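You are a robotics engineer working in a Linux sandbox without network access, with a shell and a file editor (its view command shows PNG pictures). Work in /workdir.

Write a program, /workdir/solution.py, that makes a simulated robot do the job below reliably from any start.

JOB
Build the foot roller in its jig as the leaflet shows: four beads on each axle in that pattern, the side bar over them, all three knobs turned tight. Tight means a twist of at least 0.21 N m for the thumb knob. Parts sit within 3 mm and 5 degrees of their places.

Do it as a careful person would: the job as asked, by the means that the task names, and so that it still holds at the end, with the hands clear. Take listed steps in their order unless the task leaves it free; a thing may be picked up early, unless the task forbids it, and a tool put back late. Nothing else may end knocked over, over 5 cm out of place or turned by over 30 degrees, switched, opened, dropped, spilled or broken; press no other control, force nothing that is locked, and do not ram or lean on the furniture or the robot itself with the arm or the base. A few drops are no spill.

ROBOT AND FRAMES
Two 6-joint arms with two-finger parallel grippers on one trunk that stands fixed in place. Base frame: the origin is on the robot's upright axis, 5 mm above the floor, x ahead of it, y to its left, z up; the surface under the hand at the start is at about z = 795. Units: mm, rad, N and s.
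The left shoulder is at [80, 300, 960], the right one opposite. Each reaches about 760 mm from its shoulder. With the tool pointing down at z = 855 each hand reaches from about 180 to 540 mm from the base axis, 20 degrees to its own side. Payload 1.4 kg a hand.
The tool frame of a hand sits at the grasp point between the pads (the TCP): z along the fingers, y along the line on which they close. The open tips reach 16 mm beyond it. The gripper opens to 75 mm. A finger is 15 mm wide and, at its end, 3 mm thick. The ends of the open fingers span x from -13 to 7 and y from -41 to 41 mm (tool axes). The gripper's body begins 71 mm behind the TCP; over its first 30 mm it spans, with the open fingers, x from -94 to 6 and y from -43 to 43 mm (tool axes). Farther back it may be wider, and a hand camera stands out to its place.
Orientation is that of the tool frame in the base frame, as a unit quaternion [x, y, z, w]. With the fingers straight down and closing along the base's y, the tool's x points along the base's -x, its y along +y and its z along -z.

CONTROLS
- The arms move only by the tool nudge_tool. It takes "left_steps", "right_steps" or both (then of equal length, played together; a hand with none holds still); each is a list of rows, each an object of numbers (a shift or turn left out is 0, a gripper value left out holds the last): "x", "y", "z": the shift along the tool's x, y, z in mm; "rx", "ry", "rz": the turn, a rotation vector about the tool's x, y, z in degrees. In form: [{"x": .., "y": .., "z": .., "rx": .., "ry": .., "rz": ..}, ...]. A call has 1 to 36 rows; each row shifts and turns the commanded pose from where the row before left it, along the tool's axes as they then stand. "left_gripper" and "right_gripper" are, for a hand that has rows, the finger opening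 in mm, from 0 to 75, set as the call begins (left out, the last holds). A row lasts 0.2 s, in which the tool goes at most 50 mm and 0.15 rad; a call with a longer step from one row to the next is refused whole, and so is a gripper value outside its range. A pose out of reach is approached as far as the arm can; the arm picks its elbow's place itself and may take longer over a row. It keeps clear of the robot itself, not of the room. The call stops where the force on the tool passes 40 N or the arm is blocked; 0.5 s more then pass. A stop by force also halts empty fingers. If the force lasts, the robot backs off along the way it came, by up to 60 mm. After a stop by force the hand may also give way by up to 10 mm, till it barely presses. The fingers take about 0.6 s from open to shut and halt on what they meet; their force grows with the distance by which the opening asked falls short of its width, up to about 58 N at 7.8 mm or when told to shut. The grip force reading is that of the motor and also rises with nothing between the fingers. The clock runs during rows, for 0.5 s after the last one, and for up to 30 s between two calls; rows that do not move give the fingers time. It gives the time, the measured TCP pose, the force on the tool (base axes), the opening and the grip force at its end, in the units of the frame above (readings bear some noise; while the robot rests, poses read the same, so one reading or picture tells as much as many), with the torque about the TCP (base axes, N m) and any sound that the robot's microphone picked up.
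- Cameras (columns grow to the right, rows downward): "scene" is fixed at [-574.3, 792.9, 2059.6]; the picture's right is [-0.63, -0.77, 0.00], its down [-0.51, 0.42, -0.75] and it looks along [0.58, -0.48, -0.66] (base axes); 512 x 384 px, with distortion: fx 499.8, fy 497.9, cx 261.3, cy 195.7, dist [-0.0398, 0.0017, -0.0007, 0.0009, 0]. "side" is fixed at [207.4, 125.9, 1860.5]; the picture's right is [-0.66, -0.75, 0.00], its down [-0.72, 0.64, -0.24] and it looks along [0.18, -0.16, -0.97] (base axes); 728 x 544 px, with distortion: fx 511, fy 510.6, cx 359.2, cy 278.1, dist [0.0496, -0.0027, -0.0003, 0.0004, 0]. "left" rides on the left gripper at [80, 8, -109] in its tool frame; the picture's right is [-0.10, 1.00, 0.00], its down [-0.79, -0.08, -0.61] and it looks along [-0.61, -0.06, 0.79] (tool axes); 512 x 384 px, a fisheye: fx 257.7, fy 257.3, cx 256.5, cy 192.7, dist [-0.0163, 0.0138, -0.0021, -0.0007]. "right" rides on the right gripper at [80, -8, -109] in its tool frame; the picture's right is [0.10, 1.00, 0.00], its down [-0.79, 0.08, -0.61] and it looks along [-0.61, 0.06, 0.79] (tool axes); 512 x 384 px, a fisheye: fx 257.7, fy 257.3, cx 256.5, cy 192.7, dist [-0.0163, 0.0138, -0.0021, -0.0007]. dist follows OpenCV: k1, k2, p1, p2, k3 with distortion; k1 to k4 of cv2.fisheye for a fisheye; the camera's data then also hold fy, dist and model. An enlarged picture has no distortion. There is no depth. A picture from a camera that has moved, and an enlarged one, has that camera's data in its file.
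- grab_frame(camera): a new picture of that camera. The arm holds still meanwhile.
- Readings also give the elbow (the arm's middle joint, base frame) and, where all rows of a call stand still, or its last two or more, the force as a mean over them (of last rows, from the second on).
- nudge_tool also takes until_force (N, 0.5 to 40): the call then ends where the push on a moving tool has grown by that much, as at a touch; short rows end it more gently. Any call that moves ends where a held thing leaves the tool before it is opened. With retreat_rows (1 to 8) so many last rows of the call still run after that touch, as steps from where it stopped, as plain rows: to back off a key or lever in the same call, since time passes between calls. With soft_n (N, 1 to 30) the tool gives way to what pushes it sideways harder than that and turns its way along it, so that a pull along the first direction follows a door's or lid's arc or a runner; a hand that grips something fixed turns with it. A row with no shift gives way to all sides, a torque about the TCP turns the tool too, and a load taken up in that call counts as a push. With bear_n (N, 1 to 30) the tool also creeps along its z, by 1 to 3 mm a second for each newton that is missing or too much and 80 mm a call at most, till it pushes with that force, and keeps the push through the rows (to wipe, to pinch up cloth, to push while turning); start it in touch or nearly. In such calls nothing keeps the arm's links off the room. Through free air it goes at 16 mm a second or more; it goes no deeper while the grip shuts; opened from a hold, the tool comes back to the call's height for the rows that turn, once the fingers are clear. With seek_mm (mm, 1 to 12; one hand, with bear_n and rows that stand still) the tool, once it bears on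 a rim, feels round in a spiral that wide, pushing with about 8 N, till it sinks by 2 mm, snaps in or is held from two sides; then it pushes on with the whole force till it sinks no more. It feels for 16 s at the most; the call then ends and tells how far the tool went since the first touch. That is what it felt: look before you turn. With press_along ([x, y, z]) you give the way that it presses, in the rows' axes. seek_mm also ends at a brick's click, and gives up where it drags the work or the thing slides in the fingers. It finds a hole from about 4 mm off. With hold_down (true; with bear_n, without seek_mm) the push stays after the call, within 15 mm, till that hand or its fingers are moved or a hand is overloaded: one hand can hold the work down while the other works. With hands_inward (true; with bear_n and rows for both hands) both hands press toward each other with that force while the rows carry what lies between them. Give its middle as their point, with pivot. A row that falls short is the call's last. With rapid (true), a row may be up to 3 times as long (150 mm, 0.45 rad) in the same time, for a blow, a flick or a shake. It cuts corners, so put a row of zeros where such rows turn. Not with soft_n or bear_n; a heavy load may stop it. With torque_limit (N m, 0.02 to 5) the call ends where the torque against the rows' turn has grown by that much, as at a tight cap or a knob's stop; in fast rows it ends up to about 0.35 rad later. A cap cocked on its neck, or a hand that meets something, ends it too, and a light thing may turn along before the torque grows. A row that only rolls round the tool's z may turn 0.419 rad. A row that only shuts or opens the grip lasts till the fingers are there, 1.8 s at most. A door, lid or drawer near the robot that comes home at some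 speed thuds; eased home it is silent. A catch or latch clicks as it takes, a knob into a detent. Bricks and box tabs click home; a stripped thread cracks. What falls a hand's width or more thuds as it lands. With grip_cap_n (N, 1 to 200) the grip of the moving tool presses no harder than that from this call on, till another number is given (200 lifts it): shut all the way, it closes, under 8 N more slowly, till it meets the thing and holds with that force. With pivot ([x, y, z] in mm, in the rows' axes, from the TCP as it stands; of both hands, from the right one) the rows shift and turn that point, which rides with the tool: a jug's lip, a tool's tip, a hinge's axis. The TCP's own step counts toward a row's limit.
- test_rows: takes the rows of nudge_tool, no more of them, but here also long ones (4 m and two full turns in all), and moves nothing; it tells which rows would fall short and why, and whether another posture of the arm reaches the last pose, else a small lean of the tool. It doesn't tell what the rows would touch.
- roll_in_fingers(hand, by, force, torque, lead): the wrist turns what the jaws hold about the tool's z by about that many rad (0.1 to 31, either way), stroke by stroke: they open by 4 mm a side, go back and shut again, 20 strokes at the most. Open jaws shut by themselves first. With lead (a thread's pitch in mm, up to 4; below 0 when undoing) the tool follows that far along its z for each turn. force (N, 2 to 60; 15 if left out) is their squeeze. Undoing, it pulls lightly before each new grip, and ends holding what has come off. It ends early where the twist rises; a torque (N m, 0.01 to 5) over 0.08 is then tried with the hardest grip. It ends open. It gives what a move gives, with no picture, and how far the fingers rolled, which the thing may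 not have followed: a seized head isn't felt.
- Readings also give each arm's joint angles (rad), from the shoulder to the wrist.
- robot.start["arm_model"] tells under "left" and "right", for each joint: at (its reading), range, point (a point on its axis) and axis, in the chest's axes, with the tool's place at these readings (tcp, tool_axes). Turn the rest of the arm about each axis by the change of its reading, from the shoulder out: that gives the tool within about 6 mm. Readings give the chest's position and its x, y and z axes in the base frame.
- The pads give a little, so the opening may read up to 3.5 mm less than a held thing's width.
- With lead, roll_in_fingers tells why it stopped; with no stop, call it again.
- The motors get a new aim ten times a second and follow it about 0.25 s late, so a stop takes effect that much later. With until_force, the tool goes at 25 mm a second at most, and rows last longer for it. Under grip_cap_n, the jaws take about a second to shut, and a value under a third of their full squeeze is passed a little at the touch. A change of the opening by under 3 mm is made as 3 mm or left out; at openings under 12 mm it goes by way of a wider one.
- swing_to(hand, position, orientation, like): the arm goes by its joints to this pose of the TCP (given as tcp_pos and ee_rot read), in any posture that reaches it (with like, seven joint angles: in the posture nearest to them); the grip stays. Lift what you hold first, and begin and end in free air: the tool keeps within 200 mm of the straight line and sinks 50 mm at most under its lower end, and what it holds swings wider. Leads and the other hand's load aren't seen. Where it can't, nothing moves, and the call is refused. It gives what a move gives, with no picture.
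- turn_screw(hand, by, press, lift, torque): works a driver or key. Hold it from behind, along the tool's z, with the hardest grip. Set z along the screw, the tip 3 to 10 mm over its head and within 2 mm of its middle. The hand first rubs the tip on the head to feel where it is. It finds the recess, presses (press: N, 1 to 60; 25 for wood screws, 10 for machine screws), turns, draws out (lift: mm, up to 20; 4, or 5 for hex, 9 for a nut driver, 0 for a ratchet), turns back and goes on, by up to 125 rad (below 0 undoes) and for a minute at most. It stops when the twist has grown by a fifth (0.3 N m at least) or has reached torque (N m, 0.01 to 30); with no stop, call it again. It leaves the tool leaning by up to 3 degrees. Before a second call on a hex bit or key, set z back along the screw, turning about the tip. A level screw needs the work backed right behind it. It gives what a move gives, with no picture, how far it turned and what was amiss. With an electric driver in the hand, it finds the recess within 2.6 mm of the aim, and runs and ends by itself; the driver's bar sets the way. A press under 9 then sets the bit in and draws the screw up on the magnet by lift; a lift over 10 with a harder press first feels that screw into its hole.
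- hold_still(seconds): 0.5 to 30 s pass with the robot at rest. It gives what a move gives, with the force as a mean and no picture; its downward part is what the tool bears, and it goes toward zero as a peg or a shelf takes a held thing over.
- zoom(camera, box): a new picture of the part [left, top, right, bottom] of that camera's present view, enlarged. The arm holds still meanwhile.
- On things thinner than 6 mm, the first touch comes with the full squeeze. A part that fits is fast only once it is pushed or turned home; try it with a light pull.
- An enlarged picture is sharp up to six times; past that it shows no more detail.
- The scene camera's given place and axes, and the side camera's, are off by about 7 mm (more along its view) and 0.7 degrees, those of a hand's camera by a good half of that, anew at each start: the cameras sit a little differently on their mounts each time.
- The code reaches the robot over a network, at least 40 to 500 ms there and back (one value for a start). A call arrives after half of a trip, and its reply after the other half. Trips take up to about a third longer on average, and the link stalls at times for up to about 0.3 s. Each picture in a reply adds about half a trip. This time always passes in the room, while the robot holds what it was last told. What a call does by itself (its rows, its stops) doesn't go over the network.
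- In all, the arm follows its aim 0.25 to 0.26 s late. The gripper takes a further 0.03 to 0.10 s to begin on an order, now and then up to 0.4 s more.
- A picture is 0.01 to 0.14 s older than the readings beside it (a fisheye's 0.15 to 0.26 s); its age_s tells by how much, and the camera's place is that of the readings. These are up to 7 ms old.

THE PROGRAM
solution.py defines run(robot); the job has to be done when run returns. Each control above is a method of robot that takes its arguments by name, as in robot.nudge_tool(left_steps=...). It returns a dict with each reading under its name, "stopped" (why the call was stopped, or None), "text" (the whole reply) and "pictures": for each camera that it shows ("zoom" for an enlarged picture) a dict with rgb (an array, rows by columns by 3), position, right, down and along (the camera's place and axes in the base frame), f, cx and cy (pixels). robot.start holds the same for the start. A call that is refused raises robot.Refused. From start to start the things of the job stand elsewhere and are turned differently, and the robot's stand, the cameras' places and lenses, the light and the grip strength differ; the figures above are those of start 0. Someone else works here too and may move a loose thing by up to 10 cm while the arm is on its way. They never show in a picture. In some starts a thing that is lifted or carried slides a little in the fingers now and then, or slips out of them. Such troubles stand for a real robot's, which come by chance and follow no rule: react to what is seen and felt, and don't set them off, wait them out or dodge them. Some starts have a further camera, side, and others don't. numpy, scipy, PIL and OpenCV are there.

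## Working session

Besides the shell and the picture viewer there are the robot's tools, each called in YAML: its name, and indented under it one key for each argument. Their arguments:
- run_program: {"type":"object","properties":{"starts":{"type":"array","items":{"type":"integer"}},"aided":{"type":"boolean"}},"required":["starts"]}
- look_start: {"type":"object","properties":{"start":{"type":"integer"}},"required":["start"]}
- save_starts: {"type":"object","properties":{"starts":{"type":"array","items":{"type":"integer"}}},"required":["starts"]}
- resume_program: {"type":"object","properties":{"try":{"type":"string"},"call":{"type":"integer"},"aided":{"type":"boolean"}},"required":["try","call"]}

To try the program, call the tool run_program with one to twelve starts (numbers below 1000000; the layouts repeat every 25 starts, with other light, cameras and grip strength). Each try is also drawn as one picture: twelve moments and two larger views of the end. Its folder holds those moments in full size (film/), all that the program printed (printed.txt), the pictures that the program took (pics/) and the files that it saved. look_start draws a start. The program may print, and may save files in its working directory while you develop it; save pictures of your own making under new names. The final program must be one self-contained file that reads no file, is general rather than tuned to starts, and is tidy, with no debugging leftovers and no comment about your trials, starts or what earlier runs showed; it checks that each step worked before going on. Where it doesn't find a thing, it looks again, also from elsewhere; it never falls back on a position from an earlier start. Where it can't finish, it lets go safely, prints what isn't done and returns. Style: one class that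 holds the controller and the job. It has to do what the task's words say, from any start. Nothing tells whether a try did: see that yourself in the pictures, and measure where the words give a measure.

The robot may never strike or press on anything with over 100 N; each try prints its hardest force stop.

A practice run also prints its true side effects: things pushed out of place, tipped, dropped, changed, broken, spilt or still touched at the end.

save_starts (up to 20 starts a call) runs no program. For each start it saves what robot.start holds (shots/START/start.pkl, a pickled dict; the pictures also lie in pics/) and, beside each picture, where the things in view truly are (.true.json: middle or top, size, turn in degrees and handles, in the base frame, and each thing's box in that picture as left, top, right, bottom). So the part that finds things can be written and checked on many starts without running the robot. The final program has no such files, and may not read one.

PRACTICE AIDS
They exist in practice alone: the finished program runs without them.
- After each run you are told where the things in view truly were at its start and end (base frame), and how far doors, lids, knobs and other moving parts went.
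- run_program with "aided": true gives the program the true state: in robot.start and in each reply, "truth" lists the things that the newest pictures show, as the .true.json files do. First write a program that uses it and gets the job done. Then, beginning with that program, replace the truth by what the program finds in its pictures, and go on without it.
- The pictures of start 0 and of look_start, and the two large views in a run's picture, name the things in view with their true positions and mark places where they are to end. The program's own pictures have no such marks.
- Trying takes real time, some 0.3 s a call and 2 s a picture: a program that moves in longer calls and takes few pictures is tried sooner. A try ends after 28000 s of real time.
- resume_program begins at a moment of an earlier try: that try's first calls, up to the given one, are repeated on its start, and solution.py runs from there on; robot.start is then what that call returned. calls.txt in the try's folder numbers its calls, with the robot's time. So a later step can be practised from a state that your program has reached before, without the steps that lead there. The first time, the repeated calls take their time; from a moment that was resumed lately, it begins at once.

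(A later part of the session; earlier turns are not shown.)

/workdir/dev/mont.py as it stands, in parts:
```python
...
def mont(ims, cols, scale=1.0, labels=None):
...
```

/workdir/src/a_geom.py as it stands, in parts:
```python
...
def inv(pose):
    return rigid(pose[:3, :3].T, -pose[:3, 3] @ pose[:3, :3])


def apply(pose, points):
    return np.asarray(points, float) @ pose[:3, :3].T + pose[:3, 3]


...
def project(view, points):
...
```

```bash
cd /workdir && ls && cat src/a_geom.py
```

```text
dev
pics
runs
shots
solution.py
src
start0
v
"""Builds the foot roller in its jig: twelve beads, the side bar and three thumb knobs.

Lengths are in mm and angles in rad; poses are 4 x 4 matrices in the base frame.
"""
from types import SimpleNamespace as Record

import cv2
import numpy as np
from scipy import ndimage, sparse
from scipy.linalg import block_diag
from scipy.spatial.transform import Rotation

DEG = np.pi / 180
EX, EY, EZ = np.eye(3)


# ---------------------------------------------------------------- poses

def norm(v):
    return np.sqrt(np.sum(np.square(v), axis=-1))


def unit(v):
    return v / (norm(v)[..., None] + 1e-12)


def wrap(angle, period=2 * np.pi):
    return (angle + period / 2) % period - period / 2


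def bearing(v):
    return np.arctan2(v[1], v[0])


def angle_between(a, b):
    return np.arccos(np.clip(unit(a) @ unit(b), -1, 1))


def rot(vector):
    return cv2.Rodrigues(np.asarray(vector, float))[0]


def rotvec(matrix):
    return Rotation.from_matrix(matrix).as_rotvec()


def skew(v):
    return np.cross(np.eye(3), np.asarray(v)[..., None, :])


def rigid(turn=None, shift=(0, 0, 0)):
    pose = np.eye(4)
    if turn is not None:
        pose[:3, :3] = turn
    pose[:3, 3] = shift
    return pose


def inv(pose):
    return rigid(pose[:3, :3].T, -pose[:3, 3] @ pose[:3, :3])


def apply(pose, points):
    return np.asarray(points, float) @ pose[:3, :3].T + pose[:3, 3]


def shifted(pose, shift):
    return rigid(pose[:3, :3], pose[:3, 3] + shift)


def stepped(pose, step):
    """The pose turned about its own origin by step[:3] and shifted by step[3:], in base axes."""
    return rigid(rot(step[:3]) @ pose[:3, :3], pose[:3, 3] + step[3:])


def difference(pose, origin):
    """The step that leads from origin to pose."""
    return np.r_[rotvec(pose[:3, :3] @ origin[:3, :3].T), pose[:3, 3] - origin[:3, 3]]


def tool_turn(heading, lean):
    """Tool axes for fingers that lean out of the downward vertical toward a heading."""
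    return rot(EZ * heading) @ rot(-EY * lean) @ np.diag([-1.0, 1.0, -1.0])


# ---------------------------------------------------------------- arms

LINK_WEIGHTS = np.array([13.7, 9.8, 4.4, 9.8])
# Expected size of an arm's faults. Rows: joint offsets, gear ratios, sag per N m, backlash,
# the camera's seat (turn, shift) and the shoulder's seat (turn, shift).
FAULT_SPREAD = np.array([[0.02, 0.02, 0.02, 0.05, 0.05, 0.05],
                         [0.003] * 6,
                         [1e-6, 0.002, 0.002, 0.008, 0.008, 1e-6],
                         [0.003, 0.002, 0.001, 0.001, 0.003, 0.003],
                         [0.006, 0.006, 0.006, 4, 4, 4],
                         [0.002, 0.002, 0.002, 15, 15, 15]])


def make_arm(start, name):
    """Link lengths, joint ranges and the camera's seat, out of the robot's own description."""
    model = start["arm_model"][name]
    points, ranges = np.array(model["point"]), np.array(model["range"])
    forearm, yaw_axis = points[4] - points[3], np.array(model["axis"][5])
    wrist = points[5] + yaw_axis * (yaw_axis @ (points[4] - points[5]))
    arm = Record(
        name=name, side=np.sign(points[0][1]),
        base=np.r_[points[0][:2], points[1][2]] + np.round(start["chest position"], -1),
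        lengths=(norm((points[1] - points[0])[:2]), norm(points[3] - points[1]), norm(forearm),
                 norm(wrist - points[4])),
        bend=model["at"][1] + model["at"][3] - np.arctan2(norm(forearm[:2]), forearm[2]),
        tip=np.array(model["tool_axes"]) @ (model["tcp"] - wrist),
        limits=np.array([[-2.5, 2.5], ranges[1], ranges[3], ranges[4], ranges[5] - np.pi / 2, ranges[6]]),
        faults=np.zeros((6, 6)), slack=np.zeros(6), command=read_pose(start, name),
        gap=start[name + "_finger_gap"])
    arm.mount = inv(arm.command) @ camera_pose(start["pictures"][name])
    arm.joints = solve_joints(arm, arm.command)
    return arm


def read_pose(reply, name):
    return rigid(Rotation.from_quat(reply[name + "_ee_rot"]).as_matrix(), reply[name + "_tcp_pos"])


def chain(arm, q):
    """The tool's pose, and a point and the direction of each joint's axis."""
    reach, upper, fore, link = arm.lengths
    yaw = rot(EZ * q[0])
    shoulder = arm.base + reach * yaw[:, 0]
    elbow = shoulder + upper * (yaw @ rot(EY * q[1]))[:, 2]
    knuckle = elbow + fore * (yaw @ rot(EY * (q[1] + q[2] - arm.bend)))[:, 2]
    pitch = yaw @ rot(EY * (q[1] + q[2] + q[3]))
    wrist = knuckle + link * pitch[:, 2]
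    turn = pitch @ rot(EX * q[4]) @ rot(EZ * q[5])
    return (rigid(turn, wrist + turn @ arm.tip),
            np.array([arm.base, shoulder, elbow, knuckle, wrist, wrist]),
            np.array([EZ, yaw[:, 1], yaw[:, 1], yaw[:, 1], pitch[:, 0], turn[:, 2]]))


def solve_joints(arm, pose, margin=0.0):
    """The joint angles for a tool pose, or None if they are not that far inside their ranges."""
    reach, upper, fore, link = arm.lengths
    wrist = apply(pose, -arm.tip) - arm.base
    yaw = bearing(wrist)
    turn = rot(-EZ * yaw) @ pose[:3, :3]
    swing = -np.arcsin(np.clip(turn[1, 2], -1, 1))
    pitch = np.arctan2(turn[0, 2], turn[2, 2]) % (2 * np.pi)
    roll = bearing((rot(-EX * swing) @ rot(-EY * pitch) @ turn)[:, 0])
    out, up = norm(wrist[:2]) - reach - link * np.sin(pitch), wrist[2] - link * np.cos(pitch)
    fold = (out ** 2 + up ** 2 - upper ** 2 - fore ** 2) / (2 * upper * fore)
    if margin and abs(fold) > np.cos(0.2 + 2 * margin):
        return None
    elbow = np.arccos(np.clip(fold, -1, 1))
    shoulder = np.arctan2(out, up) - np.arctan2(fore * np.sin(elbow), upper + fore * np.cos(elbow))
    q = np.array([yaw, shoulder, elbow + arm.bend, pitch - shoulder - elbow - arm.bend, swing, roll])
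    inside = np.all(q > arm.limits[:, 0] + margin) and np.all(q < arm.limits[:, 1] - margin)
    return q if inside or not margin else None


def fault_terms(arm, q, slack):
    """What each joint's offset, gear ratio, sag and backlash are multiplied by in this posture."""
    pose, points, axes = chain(arm, q)
    centres = np.vstack([(points[1:4] + points[2:5]) / 2, points[4] + 70 * pose[:3, 2]])
    load = np.zeros(6)
    for j in range(1, 5):
        moment = LINK_WEIGHTS[j - 1:] @ (centres[j - 1:] - points[j]) / 1000
        load[j] = moment[0] * axes[j][1] - moment[1] * axes[j][0]
    return np.array([np.ones(6), q, load, -slack])


def true_joints(arm, q, slack):
    return q + np.sum(arm.faults[:4] * fault_terms(arm, q, slack), axis=0)


def shoulder_seat(arm):
    home = rigid(shift=arm.base)
    return stepped(home, arm.faults[5]) @ inv(home)


def true_pose(arm, q, slack):
    """Where the tool really is when the motors read q."""
    return shoulder_seat(arm) @ chain(arm, true_joints(arm, q, slack))[0]


def motor_joints(arm, pose, slack=np.zeros(6), margin=0.03):
    """What the motors have to read for the tool really to be at a pose; None if out of reach."""
    goal = solve_joints(arm, inv(shoulder_seat(arm)) @ pose, margin)
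    if goal is None:
        return None
    q = goal - arm.faults[0]
    q = q + goal - true_joints(arm, q, slack)
    return q if np.all(q > arm.limits[:, 0] + margin) and np.all(q < arm.limits[:, 1] - margin) else None


def camera_seat(arm):
    return stepped(arm.mount, arm.faults[4])


# ---------------------------------------------------------------- cameras

def camera_pose(picture):
    u, _, vt = np.linalg.svd(np.column_stack([picture["right"], picture["down"], picture["along"]]))
    return rigid(u @ vt, picture["position"])


def make_view(picture, arm):
    """A hand camera's picture together with the pose that the arm's model gives it."""
    q = solve_joints(arm, camera_pose(picture) @ inv(arm.mount))
    return Record(rgb=picture["rgb"], hand=arm.name, joints=q, slack=arm.slack.copy(), gap=arm.gap,
                  pose=true_pose(arm, q, arm.slack) @ camera_seat(arm),
                  focal=np.array([picture["f"], picture.get("fy", picture["f"])]),
                  centre=np.array([picture["cx"], picture["cy"]]),
                  fisheye=np.r_[picture["dist"][::-1], 1] if picture.get("model") == "fisheye" else None)


def project(view, points):
    local = (np.asarray(points, float) - view.pose[:3, 3]) @ view.pose[:3, :3]
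    if view.fisheye is None:
        scale = 1 / np.maximum(local[..., 2], 1e-3)
    else:
        radius = norm(local[..., :2]) + 1e-9
        angle = np.arctan2(radius, local[..., 2])
        scale = angle * np.polyval(view.fisheye, np.minimum(angle, 1.5) ** 2) / radius
    return local[..., :2] * scale[..., None] * view.focal + view.centre


def sight_lines(view, pixels):
    """Unit vectors through pixels, in the camera's axes."""
    flat = (np.asarray(pixels, float) - view.centre) / view.focal
    if view.fisheye is None:
        return unit(np.concatenate([flat, np.ones_like(flat[..., :1])], axis=-1))
    angle = radius = norm(flat)[..., None] + 1e-9
    for _ in range(6):
        angle = radius / np.polyval(view.fisheye, angle ** 2)
    return np.concatenate([flat * np.sin(angle) / radius, np.cos(angle)], axis=-1)


# ---------------------------------------------------------------- calibration

def track_features(views):
    """Spots seen in three or more views: each sighting's view, spot and line of sight."""
    sift = cv2.SIFT_create(contrastThreshold=0.015, enable_precise_upscale=True)
    lines, marks = [], []
    for view in views:
        grey = cv2.cvtColor(view.rgb, cv2.COLOR_RGB2GRAY)
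        keys, words = sift.detectAndCompute(grey, cv2.erode(view.open, np.ones((11, 11))))
        small = np.array([key.size < 14 for key in keys])
        lines.append(sight_lines(view, np.array([key.pt for key in keys])[small]))
        marks.append(np.sqrt(words[small] / words[small].sum(axis=1, keepdims=True)))
    first = np.r_[0, np.cumsum([len(line) for line in lines])]
    links = []
    for i, j in zip(*np.triu_indices(len(views), 1)):
        unlike = 1 - marks[i] @ marks[j].T
        best, (near, second) = unlike.argmin(axis=1), np.partition(unlike, 1, axis=1)[:, :2].T
        a = np.flatnonzero((near < 0.64 * second) & (unlike.argmin(axis=0)[best] == np.arange(len(best))))
        if len(a) < 18:
            continue
        here, there = lines[i][a], lines[j][best[a]]
        _, agree = cv2.findEssentialMat(here[:, :2] / here[:, 2:], there[:, :2] / there[:, 2:], np.eye(3),
                                        cv2.USAC_ACCURATE, 0.999, 0.005)
        if agree is not None and agree.sum() >= 16:
            links.append(np.c_[first[i] + a, first[j] + best[a]][agree.ravel() > 0])
    links = np.concatenate(links)
    graph = sparse.coo_matrix((np.ones(len(links)), links.T), (first[-1], first[-1]))
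    spot = sparse.csgraph.connected_components(graph, directed=False)[1]
    keep = np.bincount(spot)[spot] >= 3
    return (np.repeat(np.arange(len(views)), np.diff(first))[keep],
            np.unique(spot[keep], return_inverse=True)[1], np.concatenate(lines)[keep])


def fault_effects(arm, view):
    """The camera pose that the model gives for a view, and how each fault would move it."""
    _, points, axes = chain(arm, true_joints(arm, view.joints, view.slack))
    tool = true_pose(arm, view.joints, view.slack)
    camera = tool @ camera_seat(arm)
    by_joint = np.c_[axes, np.cross(axes, camera[:3, 3] - points)].T
    by_shoulder = np.eye(6)
    by_shoulder[3:, :3] = -skew(camera[:3, 3] - arm.base)
    blocks = [by_joint * term for term in fault_terms(arm, view.joints, view.slack)]
    return camera, np.hstack(blocks + [block_diag(tool[:3, :3], tool[:3, :3]), by_shoulder])


def calibrate(arms, views):
    """Bundle adjustment of the arms' faults and the views' poses; gives the well-placed spots."""
    seen_in, spot, lines = track_features(views)
    n, count = len(views), spot.max() + 1
    scatter = np.array([0.002] * 3 + [0.6] * 3)

    def gathered(shape, index, values):
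        total = np.zeros(shape + values.shape[1:])
        np.add.at(total, index, values)
        return total

    for k, tolerance in enumerate(np.repeat([0.06, 0.03, 0.015, 0.008, 0.004, 0.002], 3)):
        poses = np.array([view.pose for view in views])[seen_in]
        eyes, rays = poses[:, :3, 3], np.einsum("nij,nj->ni", poses[:, :3, :3], lines)
        if k in (0, 2, 4, 7):
            across = np.eye(3) - 0.9999 * rays[:, :, None] * rays[:, None, :]
            spots = np.linalg.solve(gathered((count,), spot, across),
                                    gathered((count,), spot, across @ (eyes + 500 * rays)[..., None]))[..., 0]
        distance, toward = norm(spots[spot] - eyes), unit(spots[spot] - eyes)
        miss = norm(toward - rays)
        weight = (2 * (distance > 80) / np.hypot(tolerance, miss))[:, None, None]
        error = weight * (toward - rays)[..., None]
        by_spot = weight * (np.eye(3) - toward[:, :, None] * toward[:, None, :]) / distance[:, None, None]
        by_view = np.concatenate([weight * skew(rays), -by_spot], axis=2).transpose(0, 2, 1)
        spread = np.linalg.inv(gathered((count,), spot, by_spot @ by_spot) + 1e-5 * np.eye(3))
        pull = gathered((count,), spot, by_spot @ error)
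        mixed = gathered((count, n), (spot, seen_in), by_view @ by_spot).reshape(count, 6 * n, 3)
        reduced = mixed @ spread
        prior = np.tile(FAULT_SPREAD.ravel() ** -2, len(arms))
        matrix = block_diag(block_diag(*gathered((n,), seen_in, by_view @ by_view.transpose(0, 2, 1)))
                            - np.tensordot(reduced, mixed, ([0, 2], [0, 2])), np.diag(prior))
        slope = np.r_[gathered((n,), seen_in, by_view @ error).ravel() - (reduced @ pull).sum(axis=0)[:, 0],
                      prior * np.ravel([arm.faults for arm in arms])]
        for i, view in enumerate(views):
            a = [arm.name for arm in arms].index(view.hand)
            modelled, effects = fault_effects(arms[a], view)
            columns = np.r_[6 * i + np.arange(6), 6 * n + 36 * a + np.arange(36)]
            rows = np.c_[np.eye(6), -effects] / scatter[:, None]
            matrix[np.ix_(columns, columns)] += rows.T @ rows
            slope[columns] += rows.T @ (difference(view.pose, modelled) / scatter)
        step = -np.linalg.solve(matrix, slope)
        spots -= (spread @ (pull + (step[:6 * n] @ mixed)[..., None]))[..., 0]
        for view, change in zip(views, step.reshape(-1, 6)):
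            view.pose = stepped(view.pose, change)
        for arm, change in zip(arms, step[6 * n:].reshape(-1, 6, 6)):
            arm.faults = arm.faults + change
    sure = (np.bincount(spot, miss < 0.004) >= 3) & (np.trace(spread, axis1=1, axis2=2) < 9)
    return spots[sure], np.median(miss)
```

```bash
cd /workdir && cat dev/x_dev.py dev/x_survey.py dev/mont.py; ls runs; cat runs/008_start0/log.txt
```

```text
import pickle, time
np.set_printoptions(precision=2, suppress=True, linewidth=220)
class Dev:
    def __init__(s, robot, cal):
        s.r=robot; s.o=robot.start; s.arms={h:make_arm(s.o,h) for h in ('left','right')}
        if cal:
            for h,f in pickle.load(open(cal,'rb')).items(): s.arms[h].faults=f
        s.L,s.R=s.arms['left'],s.arms['right']; s.views=[]; s.f=open('log.txt','w'); s.data=[]
    def say(s,*a): print(*a,file=s.f,flush=True)
    def note(s,o):
        s.o=o
        for h,a in s.arms.items():
            q=solve_joints(a,read_pose(o,h)); a.slack=np.clip(a.slack+(q-a.joints)/0.0026,-1,1); a.joints=q; a.gap=o[h+'_finger_gap']
    def play(s,a,poses,grip=None,**kw):
        rows=[]
        for P in poses:
            d=inv(a.command)@P; a.command=P
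            rows.append(dict(zip(['x','y','z','rx','ry','rz'],map(float,np.r_[d[:3,3],rotvec(d[:3,:3])/DEG]))))
        if grip is not None: kw[a.name+'_gripper']=grip
        for i in range(0,len(rows),36):
            s.note(s.r.nudge_tool(**{a.name+'_steps':rows[i:i+36]},**kw))
            if s.o['stopped']: s.say('STOP',s.o['stopped']); break
    def playq(s,a,qs,**kw): s.play(a,[chain(a,q)[0] for q in qs],**kw)
    def go(s,a,T,step=30,hold=1,**kw):
        q=motor_joints(a,T)
        if q is None: s.say('UNREACH',T[:3,3]); return False
        P=chain(a,q)[0]; d=difference(P,a.command); n=int(max(1,np.ceil(norm(d[3:])/step),np.ceil(norm(d[:3])/0.13)))
        s.play(a,[stepped(a.command,d*min(1,(i+1)/n)) for i in range(n+hold)],**kw); return True
    def tool(s,a): return true_pose(a,a.joints,a.slack)
    def show(s,a,tag=''):
        h=a.name; s.say('%.1f'%s.o['clock'],tag,'at',s.tool(a)[:3,3],'lag',np.round((solve_joints(a,a.command)-a.joints)*1000,1),'F',s.o[h+'_contact_force'],'g',a.gap,s.o[h+'_grasp_force'],s.extra())
    def extra(s,o=None): return ' | '.join(x for x in (o or s.o)['text'].split('\n') if not x.startswith(('left_','right_','chest','clock','right joints','left joints')))
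    def pic(s,a,at=None,radius=30,tag=''):
        if at is None: p=s.r.grab_frame(camera=a.name); pp=p['pictures'][a.name]
        else:
            v=make_view(s.r.start['pictures'][a.name],a); v.pose=s.tool(a)@camera_seat(a); c=project(v,at); w=max(43,257*radius/norm(at-v.pose[:3,3]))
            c=np.clip(c,w,[511-w,383-w]); p=s.r.zoom(camera=a.name,box=[int(x) for x in np.r_[c-w,c+w]]); pp=p['pictures']['zoom']
        v=make_view(pp,a); v.tag=tag; v.truth=p.get('truth'); v.tools={h:s.tool(b) for h,b in s.arms.items()}; v.gaps={h:b.gap for h,b in s.arms.items()}; s.views.append(v); return v
    def save(s): pickle.dump(s.views,open('views.pkl','wb')); pickle.dump(s.data,open('data.pkl','wb'))
def TP(p,az,t): return rigid(tool_turn(az*DEG,t*DEG),p)
SURVEY=[(330,420,950,20,-10),(330,300,930,70,-15),(480,340,920,60,0),(500,330,920,0,15),(505,330,920,-85,0),(440,320,930,-60,-10),(300,300,930,0,-15),(300,160,930,-80,-10),(290,150,940,-10,-10),(300,60,950,0,0),(360,90,1000,-35,40),(390,200,1000,-15,20)]
def run(robot):
    d=Dev(robot,None); L,R=d.L,d.R
    try:
        for a in (L,R): d.go(a,shifted(d.tool(a),[-30,20*a.side,80]),grip=0)
        for a in (L,R):
            for x,y,z,az,t in SURVEY:
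                if d.go(a,TP([x,y*a.side,z],az*a.side,t),hold=2,step=40): d.pic(a,tag='survey')
            d.go(a,TP([360,330*a.side,960],-40*a.side,10))
        for h in d.arms:
            m=(np.percentile([v.rgb.max(2) for v in d.views if v.hand==h],85,axis=0)>85).astype(np.uint8); m[310:,80:430]=0
            for v in d.views:
                if v.hand==h: v.open=m
        t=time.time(); sp,med=calibrate([L,R],d.views); d.say(len(sp),med*257,time.time()-t)
        d.data=[d.arms,sp,robot.start['truth']]
        A=np.array([chain(d.arms[v.hand],v.joints)[0][:3,3] for v in d.views]); B=np.array([true_pose(d.arms[v.hand],v.joints,v.slack)[:3,3] for v in d.views])
        a0,b0=A-A.mean(0),B-B.mean(0); yaw=np.arctan2(np.sum(np.cross(a0,b0)[:,2]),np.sum(a0[:,:2]*b0[:,:2])); G=rigid(rot(EZ*yaw),B.mean(0)-rot(EZ*yaw)@A.mean(0)); d.data.append(G)
        th={tuple(t['centre']):t for v in d.views for t in v.truth}.values(); rng=np.random.default_rng(int(A[0,0]*100))
        bar=[t for t in th if 'bar' in t['name']][0]; J=apply(G,np.array(bar['centre'])+[100,0,0])
        if abs(bar['yaw'])<45: J=apply(G,[575,-45,823])
        for a in (L,R):
            if a is R:
                d.go(L,TP([230,130,960],-90,40),grip=75)
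                for az,t in [(0,0),(45,0),(90,0),(-45,0),(90,50),(0,40)]:
                    if d.go(R,TP([250,-160,930],az,t),grip=40,hold=2): d.pic(L,apply(d.tool(R),[0,0,-60]),140,'gripper')
                d.go(R,TP([330,-200,960],30,30)); d.go(L,TP([300,330,960],-40,10))
            for dy,az,t in [(90,-40,40),(30,-15,40)]:
                if d.go(a,TP(J+[-80,dy*a.side,120],az*a.side,t),grip=75,hold=2): d.pic(a,tag='jig'); d.pic(a,J+[0,0,70],100,'jigzoom')
            d.go(a,TP([J[0]-120,J[1]+220*a.side,930],-20*a.side,15))
            for t in sorted(th,key=lambda t:t['centre'][0]):
                c=apply(G,t['centre'])
                if (c[1]-J[1])*a.side<0 or (c[0]>J[0]-130 and abs(c[1]-J[1])<200): continue
                az=bearing(c-a.base)/DEG; dist=norm((c-a.base)[:2]); tl=np.clip((dist-440)/4,0,40); tl=rng.uniform(tl,max(tl,min(30,(dist-200)/4)))
                T=TP(c+[0,0,25],az,tl); T=shifted(T,-35*T[:3,2])
                if c[0]<J[0]-130 or 1: d.go(a,shifted(d.tool(a),[0,0,max(0,c[2]+90-d.tool(a)[2,3])]),hold=0)
                if d.go(a,T,hold=2): d.pic(a,c,45,t['name'])
            d.go(a,shifted(d.tool(a),[-20,0,50]),hold=0); d.go(a,TP([360,330*a.side,960],-40*a.side,10))
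    finally:
        d.save()
import sys, cv2, numpy as np
def mont(ims, cols, scale=1.0, labels=None):
    ims=[cv2.resize(i,None,fx=scale,fy=scale,interpolation=cv2.INTER_CUBIC if scale>1 else cv2.INTER_AREA) if scale!=1 else i.copy() for i in ims]
    h=max(i.shape[0] for i in ims); w=max(i.shape[1] for i in ims)
    rows=(len(ims)+cols-1)//cols
    out=np.zeros((rows*h,cols*w,3),np.uint8)
    for k,i in enumerate(ims):
        if labels: cv2.putText(i,str(labels[k]),(3,14),0,0.5,(0,255,255),1)
        out[(k//cols)*h:(k//cols)*h+i.shape[0],(k%cols)*w:(k%cols)*w+i.shape[1]]=i
    return out
if __name__=='__main__':
    o,cols,scale=sys.argv[1],int(sys.argv[2]),float(sys.argv[3])
    fs=sys.argv[4:]
    cv2.imwrite(o,mont([cv2.imread(f) for f in fs],cols,scale,['/'.join(f.split('/')[-3:]) for f in fs]))
003_start1
004_start0
005_start0
006_start0
006_start1
006_start25
007_start0
008_start0
008_start1
008_start12
008_start15
008_start18
008_start19
008_start20
008_start22
008_start23
008_start3
008_start5
008_start8
503 0.24552362402219888 23.45117163658142
```

```bash
cd /workdir && for d in runs/008_*; do echo $d; head -c 400 $d/log.txt; done; ls -la runs/008_start0; cat > dev/lib.py <<'EOF'
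import sys, pickle, glob, os
sys.path.insert(0,'/workdir/dev')
from mont import mont
def load_src(g, parts=None):
    for f in sorted(glob.glob('/workdir/src/*.py')):
        if parts is None or os.path.basename(f)[0] in parts:
            exec(compile(open(f).read(),f,'exec'),g)
load_src(globals())
np.set_printoptions(precision=2, suppress=True, linewidth=220)
def ld(p): return pickle.load(open(p,'rb'))
def bgr(v): return np.ascontiguousarray(v.rgb[:,:,::-1])
EOF
cat > dev/t1.py <<'EOF'
from lib import *
V=ld('/workdir/runs/008_start0/views.pkl')
print([v.tag for v in V])
cv2.imwrite('/workdir/v/a.png',mont([bgr(v) for v in V if v.tag=='survey'],6,0.62))
cv2.imwrite('/workdir/v/b.png',mont([bgr(v) for v in V if v.tag=='gripper'],3,1))
EOF
cd dev && python3 t1.py
```

```text
runs/008_start0
503 0.24552362402219888 23.45117163658142
runs/008_start1
666 0.23857189335797707 24.794970273971558
runs/008_start12
424 0.26369083031699736 22.602939128875732
runs/008_start15
697 0.19371999179537142 23.473033905029297
runs/008_start18
626 0.20088371164139582 25.65581774711609
runs/008_start19
699 0.21493188983547745 27.580653190612793
runs/008_start20
588 0.2134353067585187 20.94971489906311
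runs/008_start22
637 0.24036938610390887 21.854023933410645
runs/008_start23
483 0.21957802421957015 21.839072465896606
runs/008_start3
626 0.2248930530439167 26.101097345352173
runs/008_start5
609 0.22241112547029065 18.178853750228882
runs/008_start8
681 0.21470161788787795 20.02097249031067
total 35124
drwxr-xr-x  4 agent agent     4096 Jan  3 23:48 .
drwxr-xr-x 21 agent agent     4096 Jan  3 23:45 ..
-rw-r--r--  1 agent agent     2466 Jan  1  1970 calls.txt
-rw-r--r--  1 agent agent    17057 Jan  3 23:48 data.pkl
drwxr-xr-x  2 agent agent     4096 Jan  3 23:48 film
-rw-r--r--  1 agent agent  1519727 Jan  1  1970 film.png
-rw-r--r--  1 agent agent       42 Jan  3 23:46 log.txt
drwxr-xr-x  2 agent agent     4096 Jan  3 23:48 pics
-rw-r--r--  1 agent agent        0 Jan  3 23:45 printed.txt
-rw-r--r--  1 agent agent    20291 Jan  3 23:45 solution.py
-rw-r--r--  1 agent agent 34375070 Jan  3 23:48 views.pkl
['survey', 'survey', 'survey', 'survey', 'survey', 'survey', 'survey', 'survey', 'survey', 'survey', 'survey', 'survey', 'survey', 'survey', 'survey', 'survey', 'survey', 'survey', 'survey', 'survey', 'survey', 'survey', 'survey', 'survey', 'jig', 'jigzoom', 'jig', 'jigzoom', 'grooved roller bead', 'grooved roller bead', 'thumb knob', 'grooved roller bead', 'smooth roller bead', 'knobbly roller bead', 'gripper', 'gripper', 'gripper', 'gripper', 'gripper', 'gripper', 'jig', 'jigzoom', 'jig', 'jigzoom', 'thumb knob', 'grooved roller bead', 'smooth roller bead', 'knobbly roller bead', 'grooved roller bead', 'knobbly roller bead']
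```

View /workdir/v/a.png

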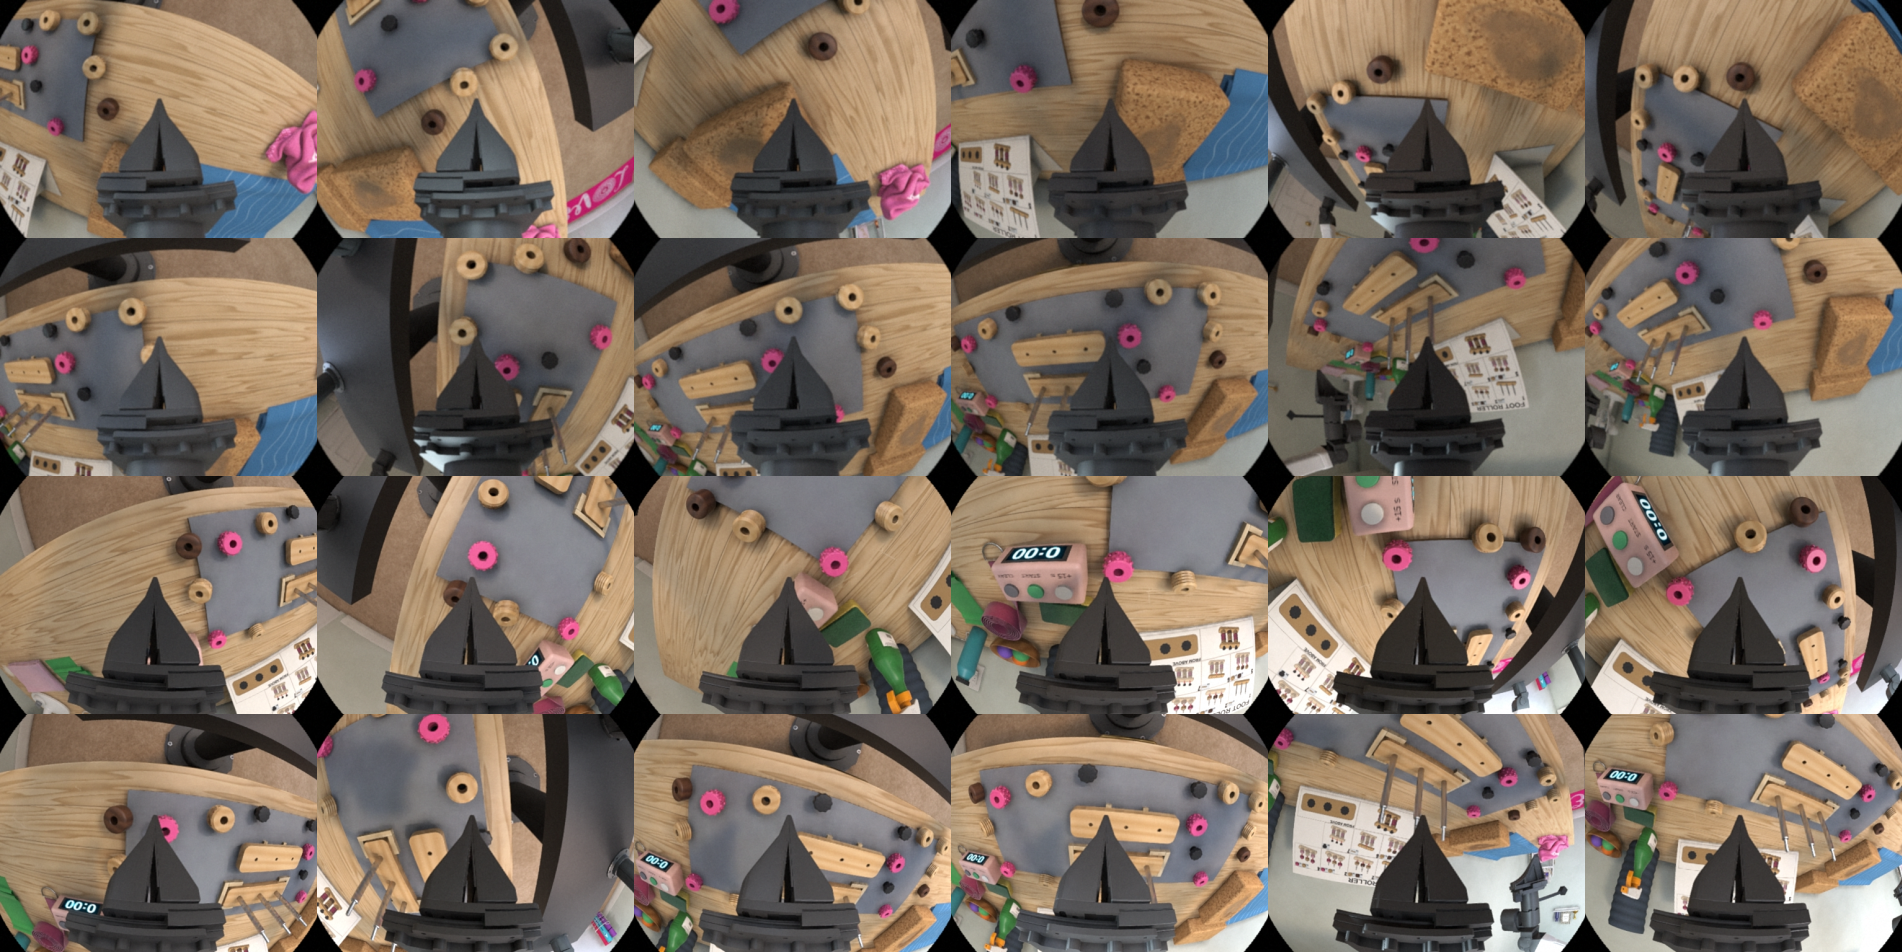

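View /workdir/v/b.png

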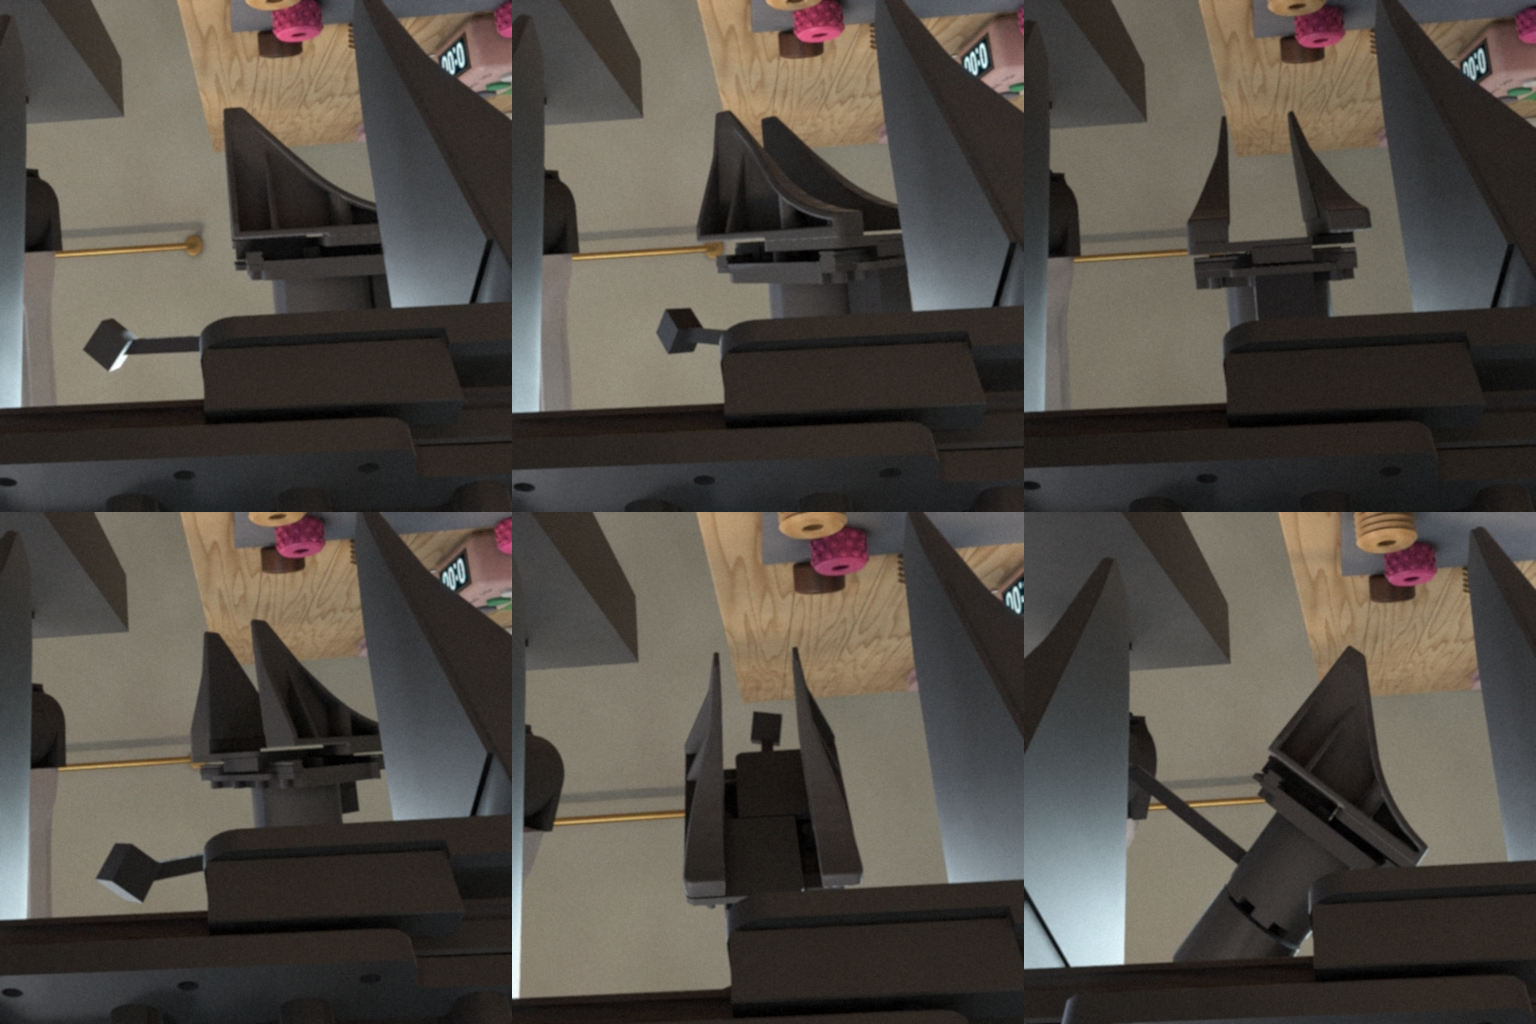

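```bash
cd /workdir/dev && cat > t2.py <<'EOF'
from lib import *
ims=[]
for s in (0,15):
  V=[v for v in ld(f'/workdir/runs/008_start{s}/views.pkl') if v.tag=='gripper']
  for i,pl in ((0,'y'),(5,'y'),(2,'x')):
    v=V[i]; T=v.tools['right']; k=2.6
    a,b=np.meshgrid(np.arange(-110,110,1/k),np.arange(-170,30,1/k))
    if pl=='y':
        sy=np.sign((inv(T)@v.pose)[1,3]); P=np.stack([a,0*a+20*sy,b],-1)
    else: P=np.stack([0*a,a,b],-1)
    uv=project(v,apply(T,P)).astype(np.float32)
    im=cv2.remap((255*(bgr(v)/255.)**0.6).astype(np.uint8),uv[...,0],uv[...,1],cv2.INTER_CUBIC)
    for g in range(-100,101,20):
        cv2.line(im,(int((g+110)*k),0),(int((g+110)*k),2000),(0,255,0) if g else (0,0,255),1); cv2.putText(im,str(g),(int((g+110)*k),12),0,0.4,(0,255,255))
    for g in range(-160,21,20):
        cv2.line(im,(0,int((g+170)*k)),(2000,int((g+170)*k)),(0,255,0) if g else (0,0,255),1); cv2.putText(im,str(g),(0,int((g+170)*k)),0,0.4,(0,255,255))
    ims.append(im)
cv2.imwrite('/workdir/v/a.png',mont(ims,3,1))
EOF
python3 t2.py
```

```text
(no output)
```

View /workdir/v/a.png

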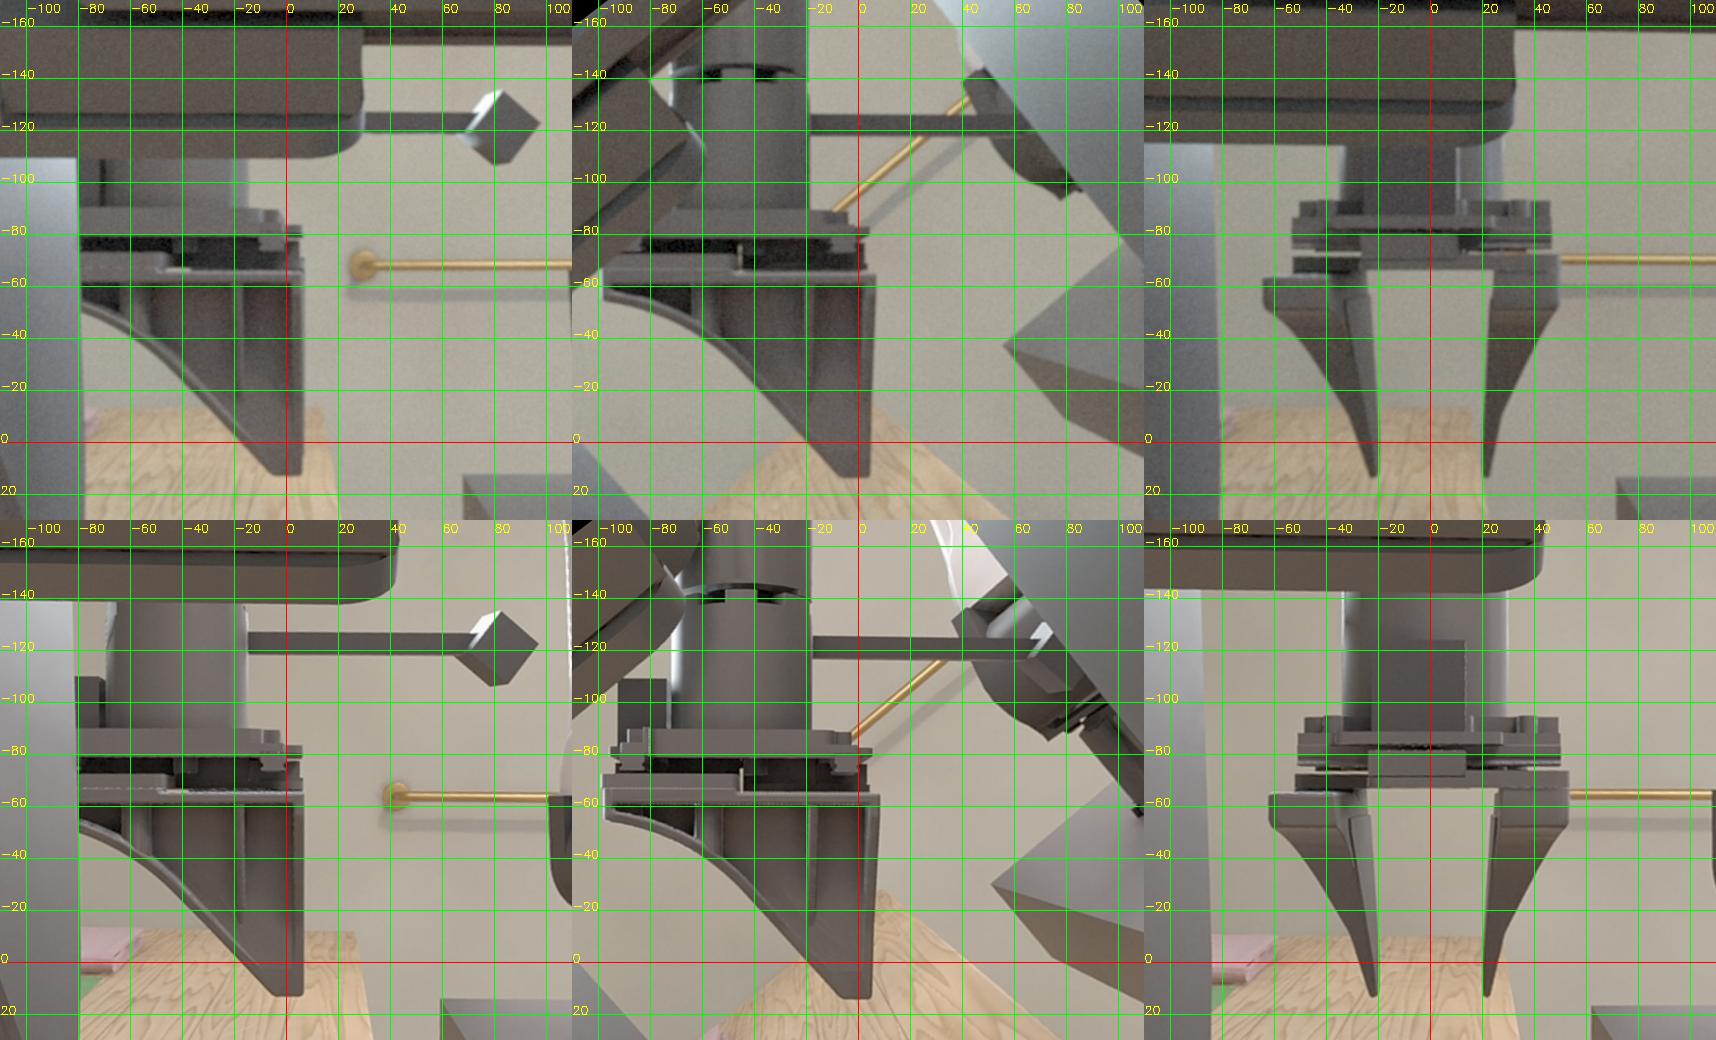

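```bash
cd /workdir/dev && cat > t1.py <<'EOF'
from lib import *
ims=[];j=[]
for s in (1,5,8,20):
    V=ld(f'/workdir/runs/008_start{s}/views.pkl')
    ims+=[bgr(v) for v in V if ' ' in v.tag]
    j+=[bgr(v) for v in V if v.tag=='jigzoom'][:3]
cv2.imwrite('/workdir/v/a.png',mont(ims[:48],8,0.45))
cv2.imwrite('/workdir/v/b.png',mont(j,4,0.85))
a=ld('/workdir/runs/008_start0/data.pkl')[0]['left']; print(a.limits, a.tip, a.lengths)
EOF
python3 t1.py
```

```text
[[-2.5   2.5 ]
 [-1.54  2.06]
 [ 0.03  3.05]
 [-1.54  1.54]
 [-1.54  1.54]
 [-2.06  2.06]] [ 44.02   0.05 166.36] (np.float64(20.00099997500125), np.float64(263.99395826419965), np.float64(252.22977619622947), np.float64(74.01974595640179))
```

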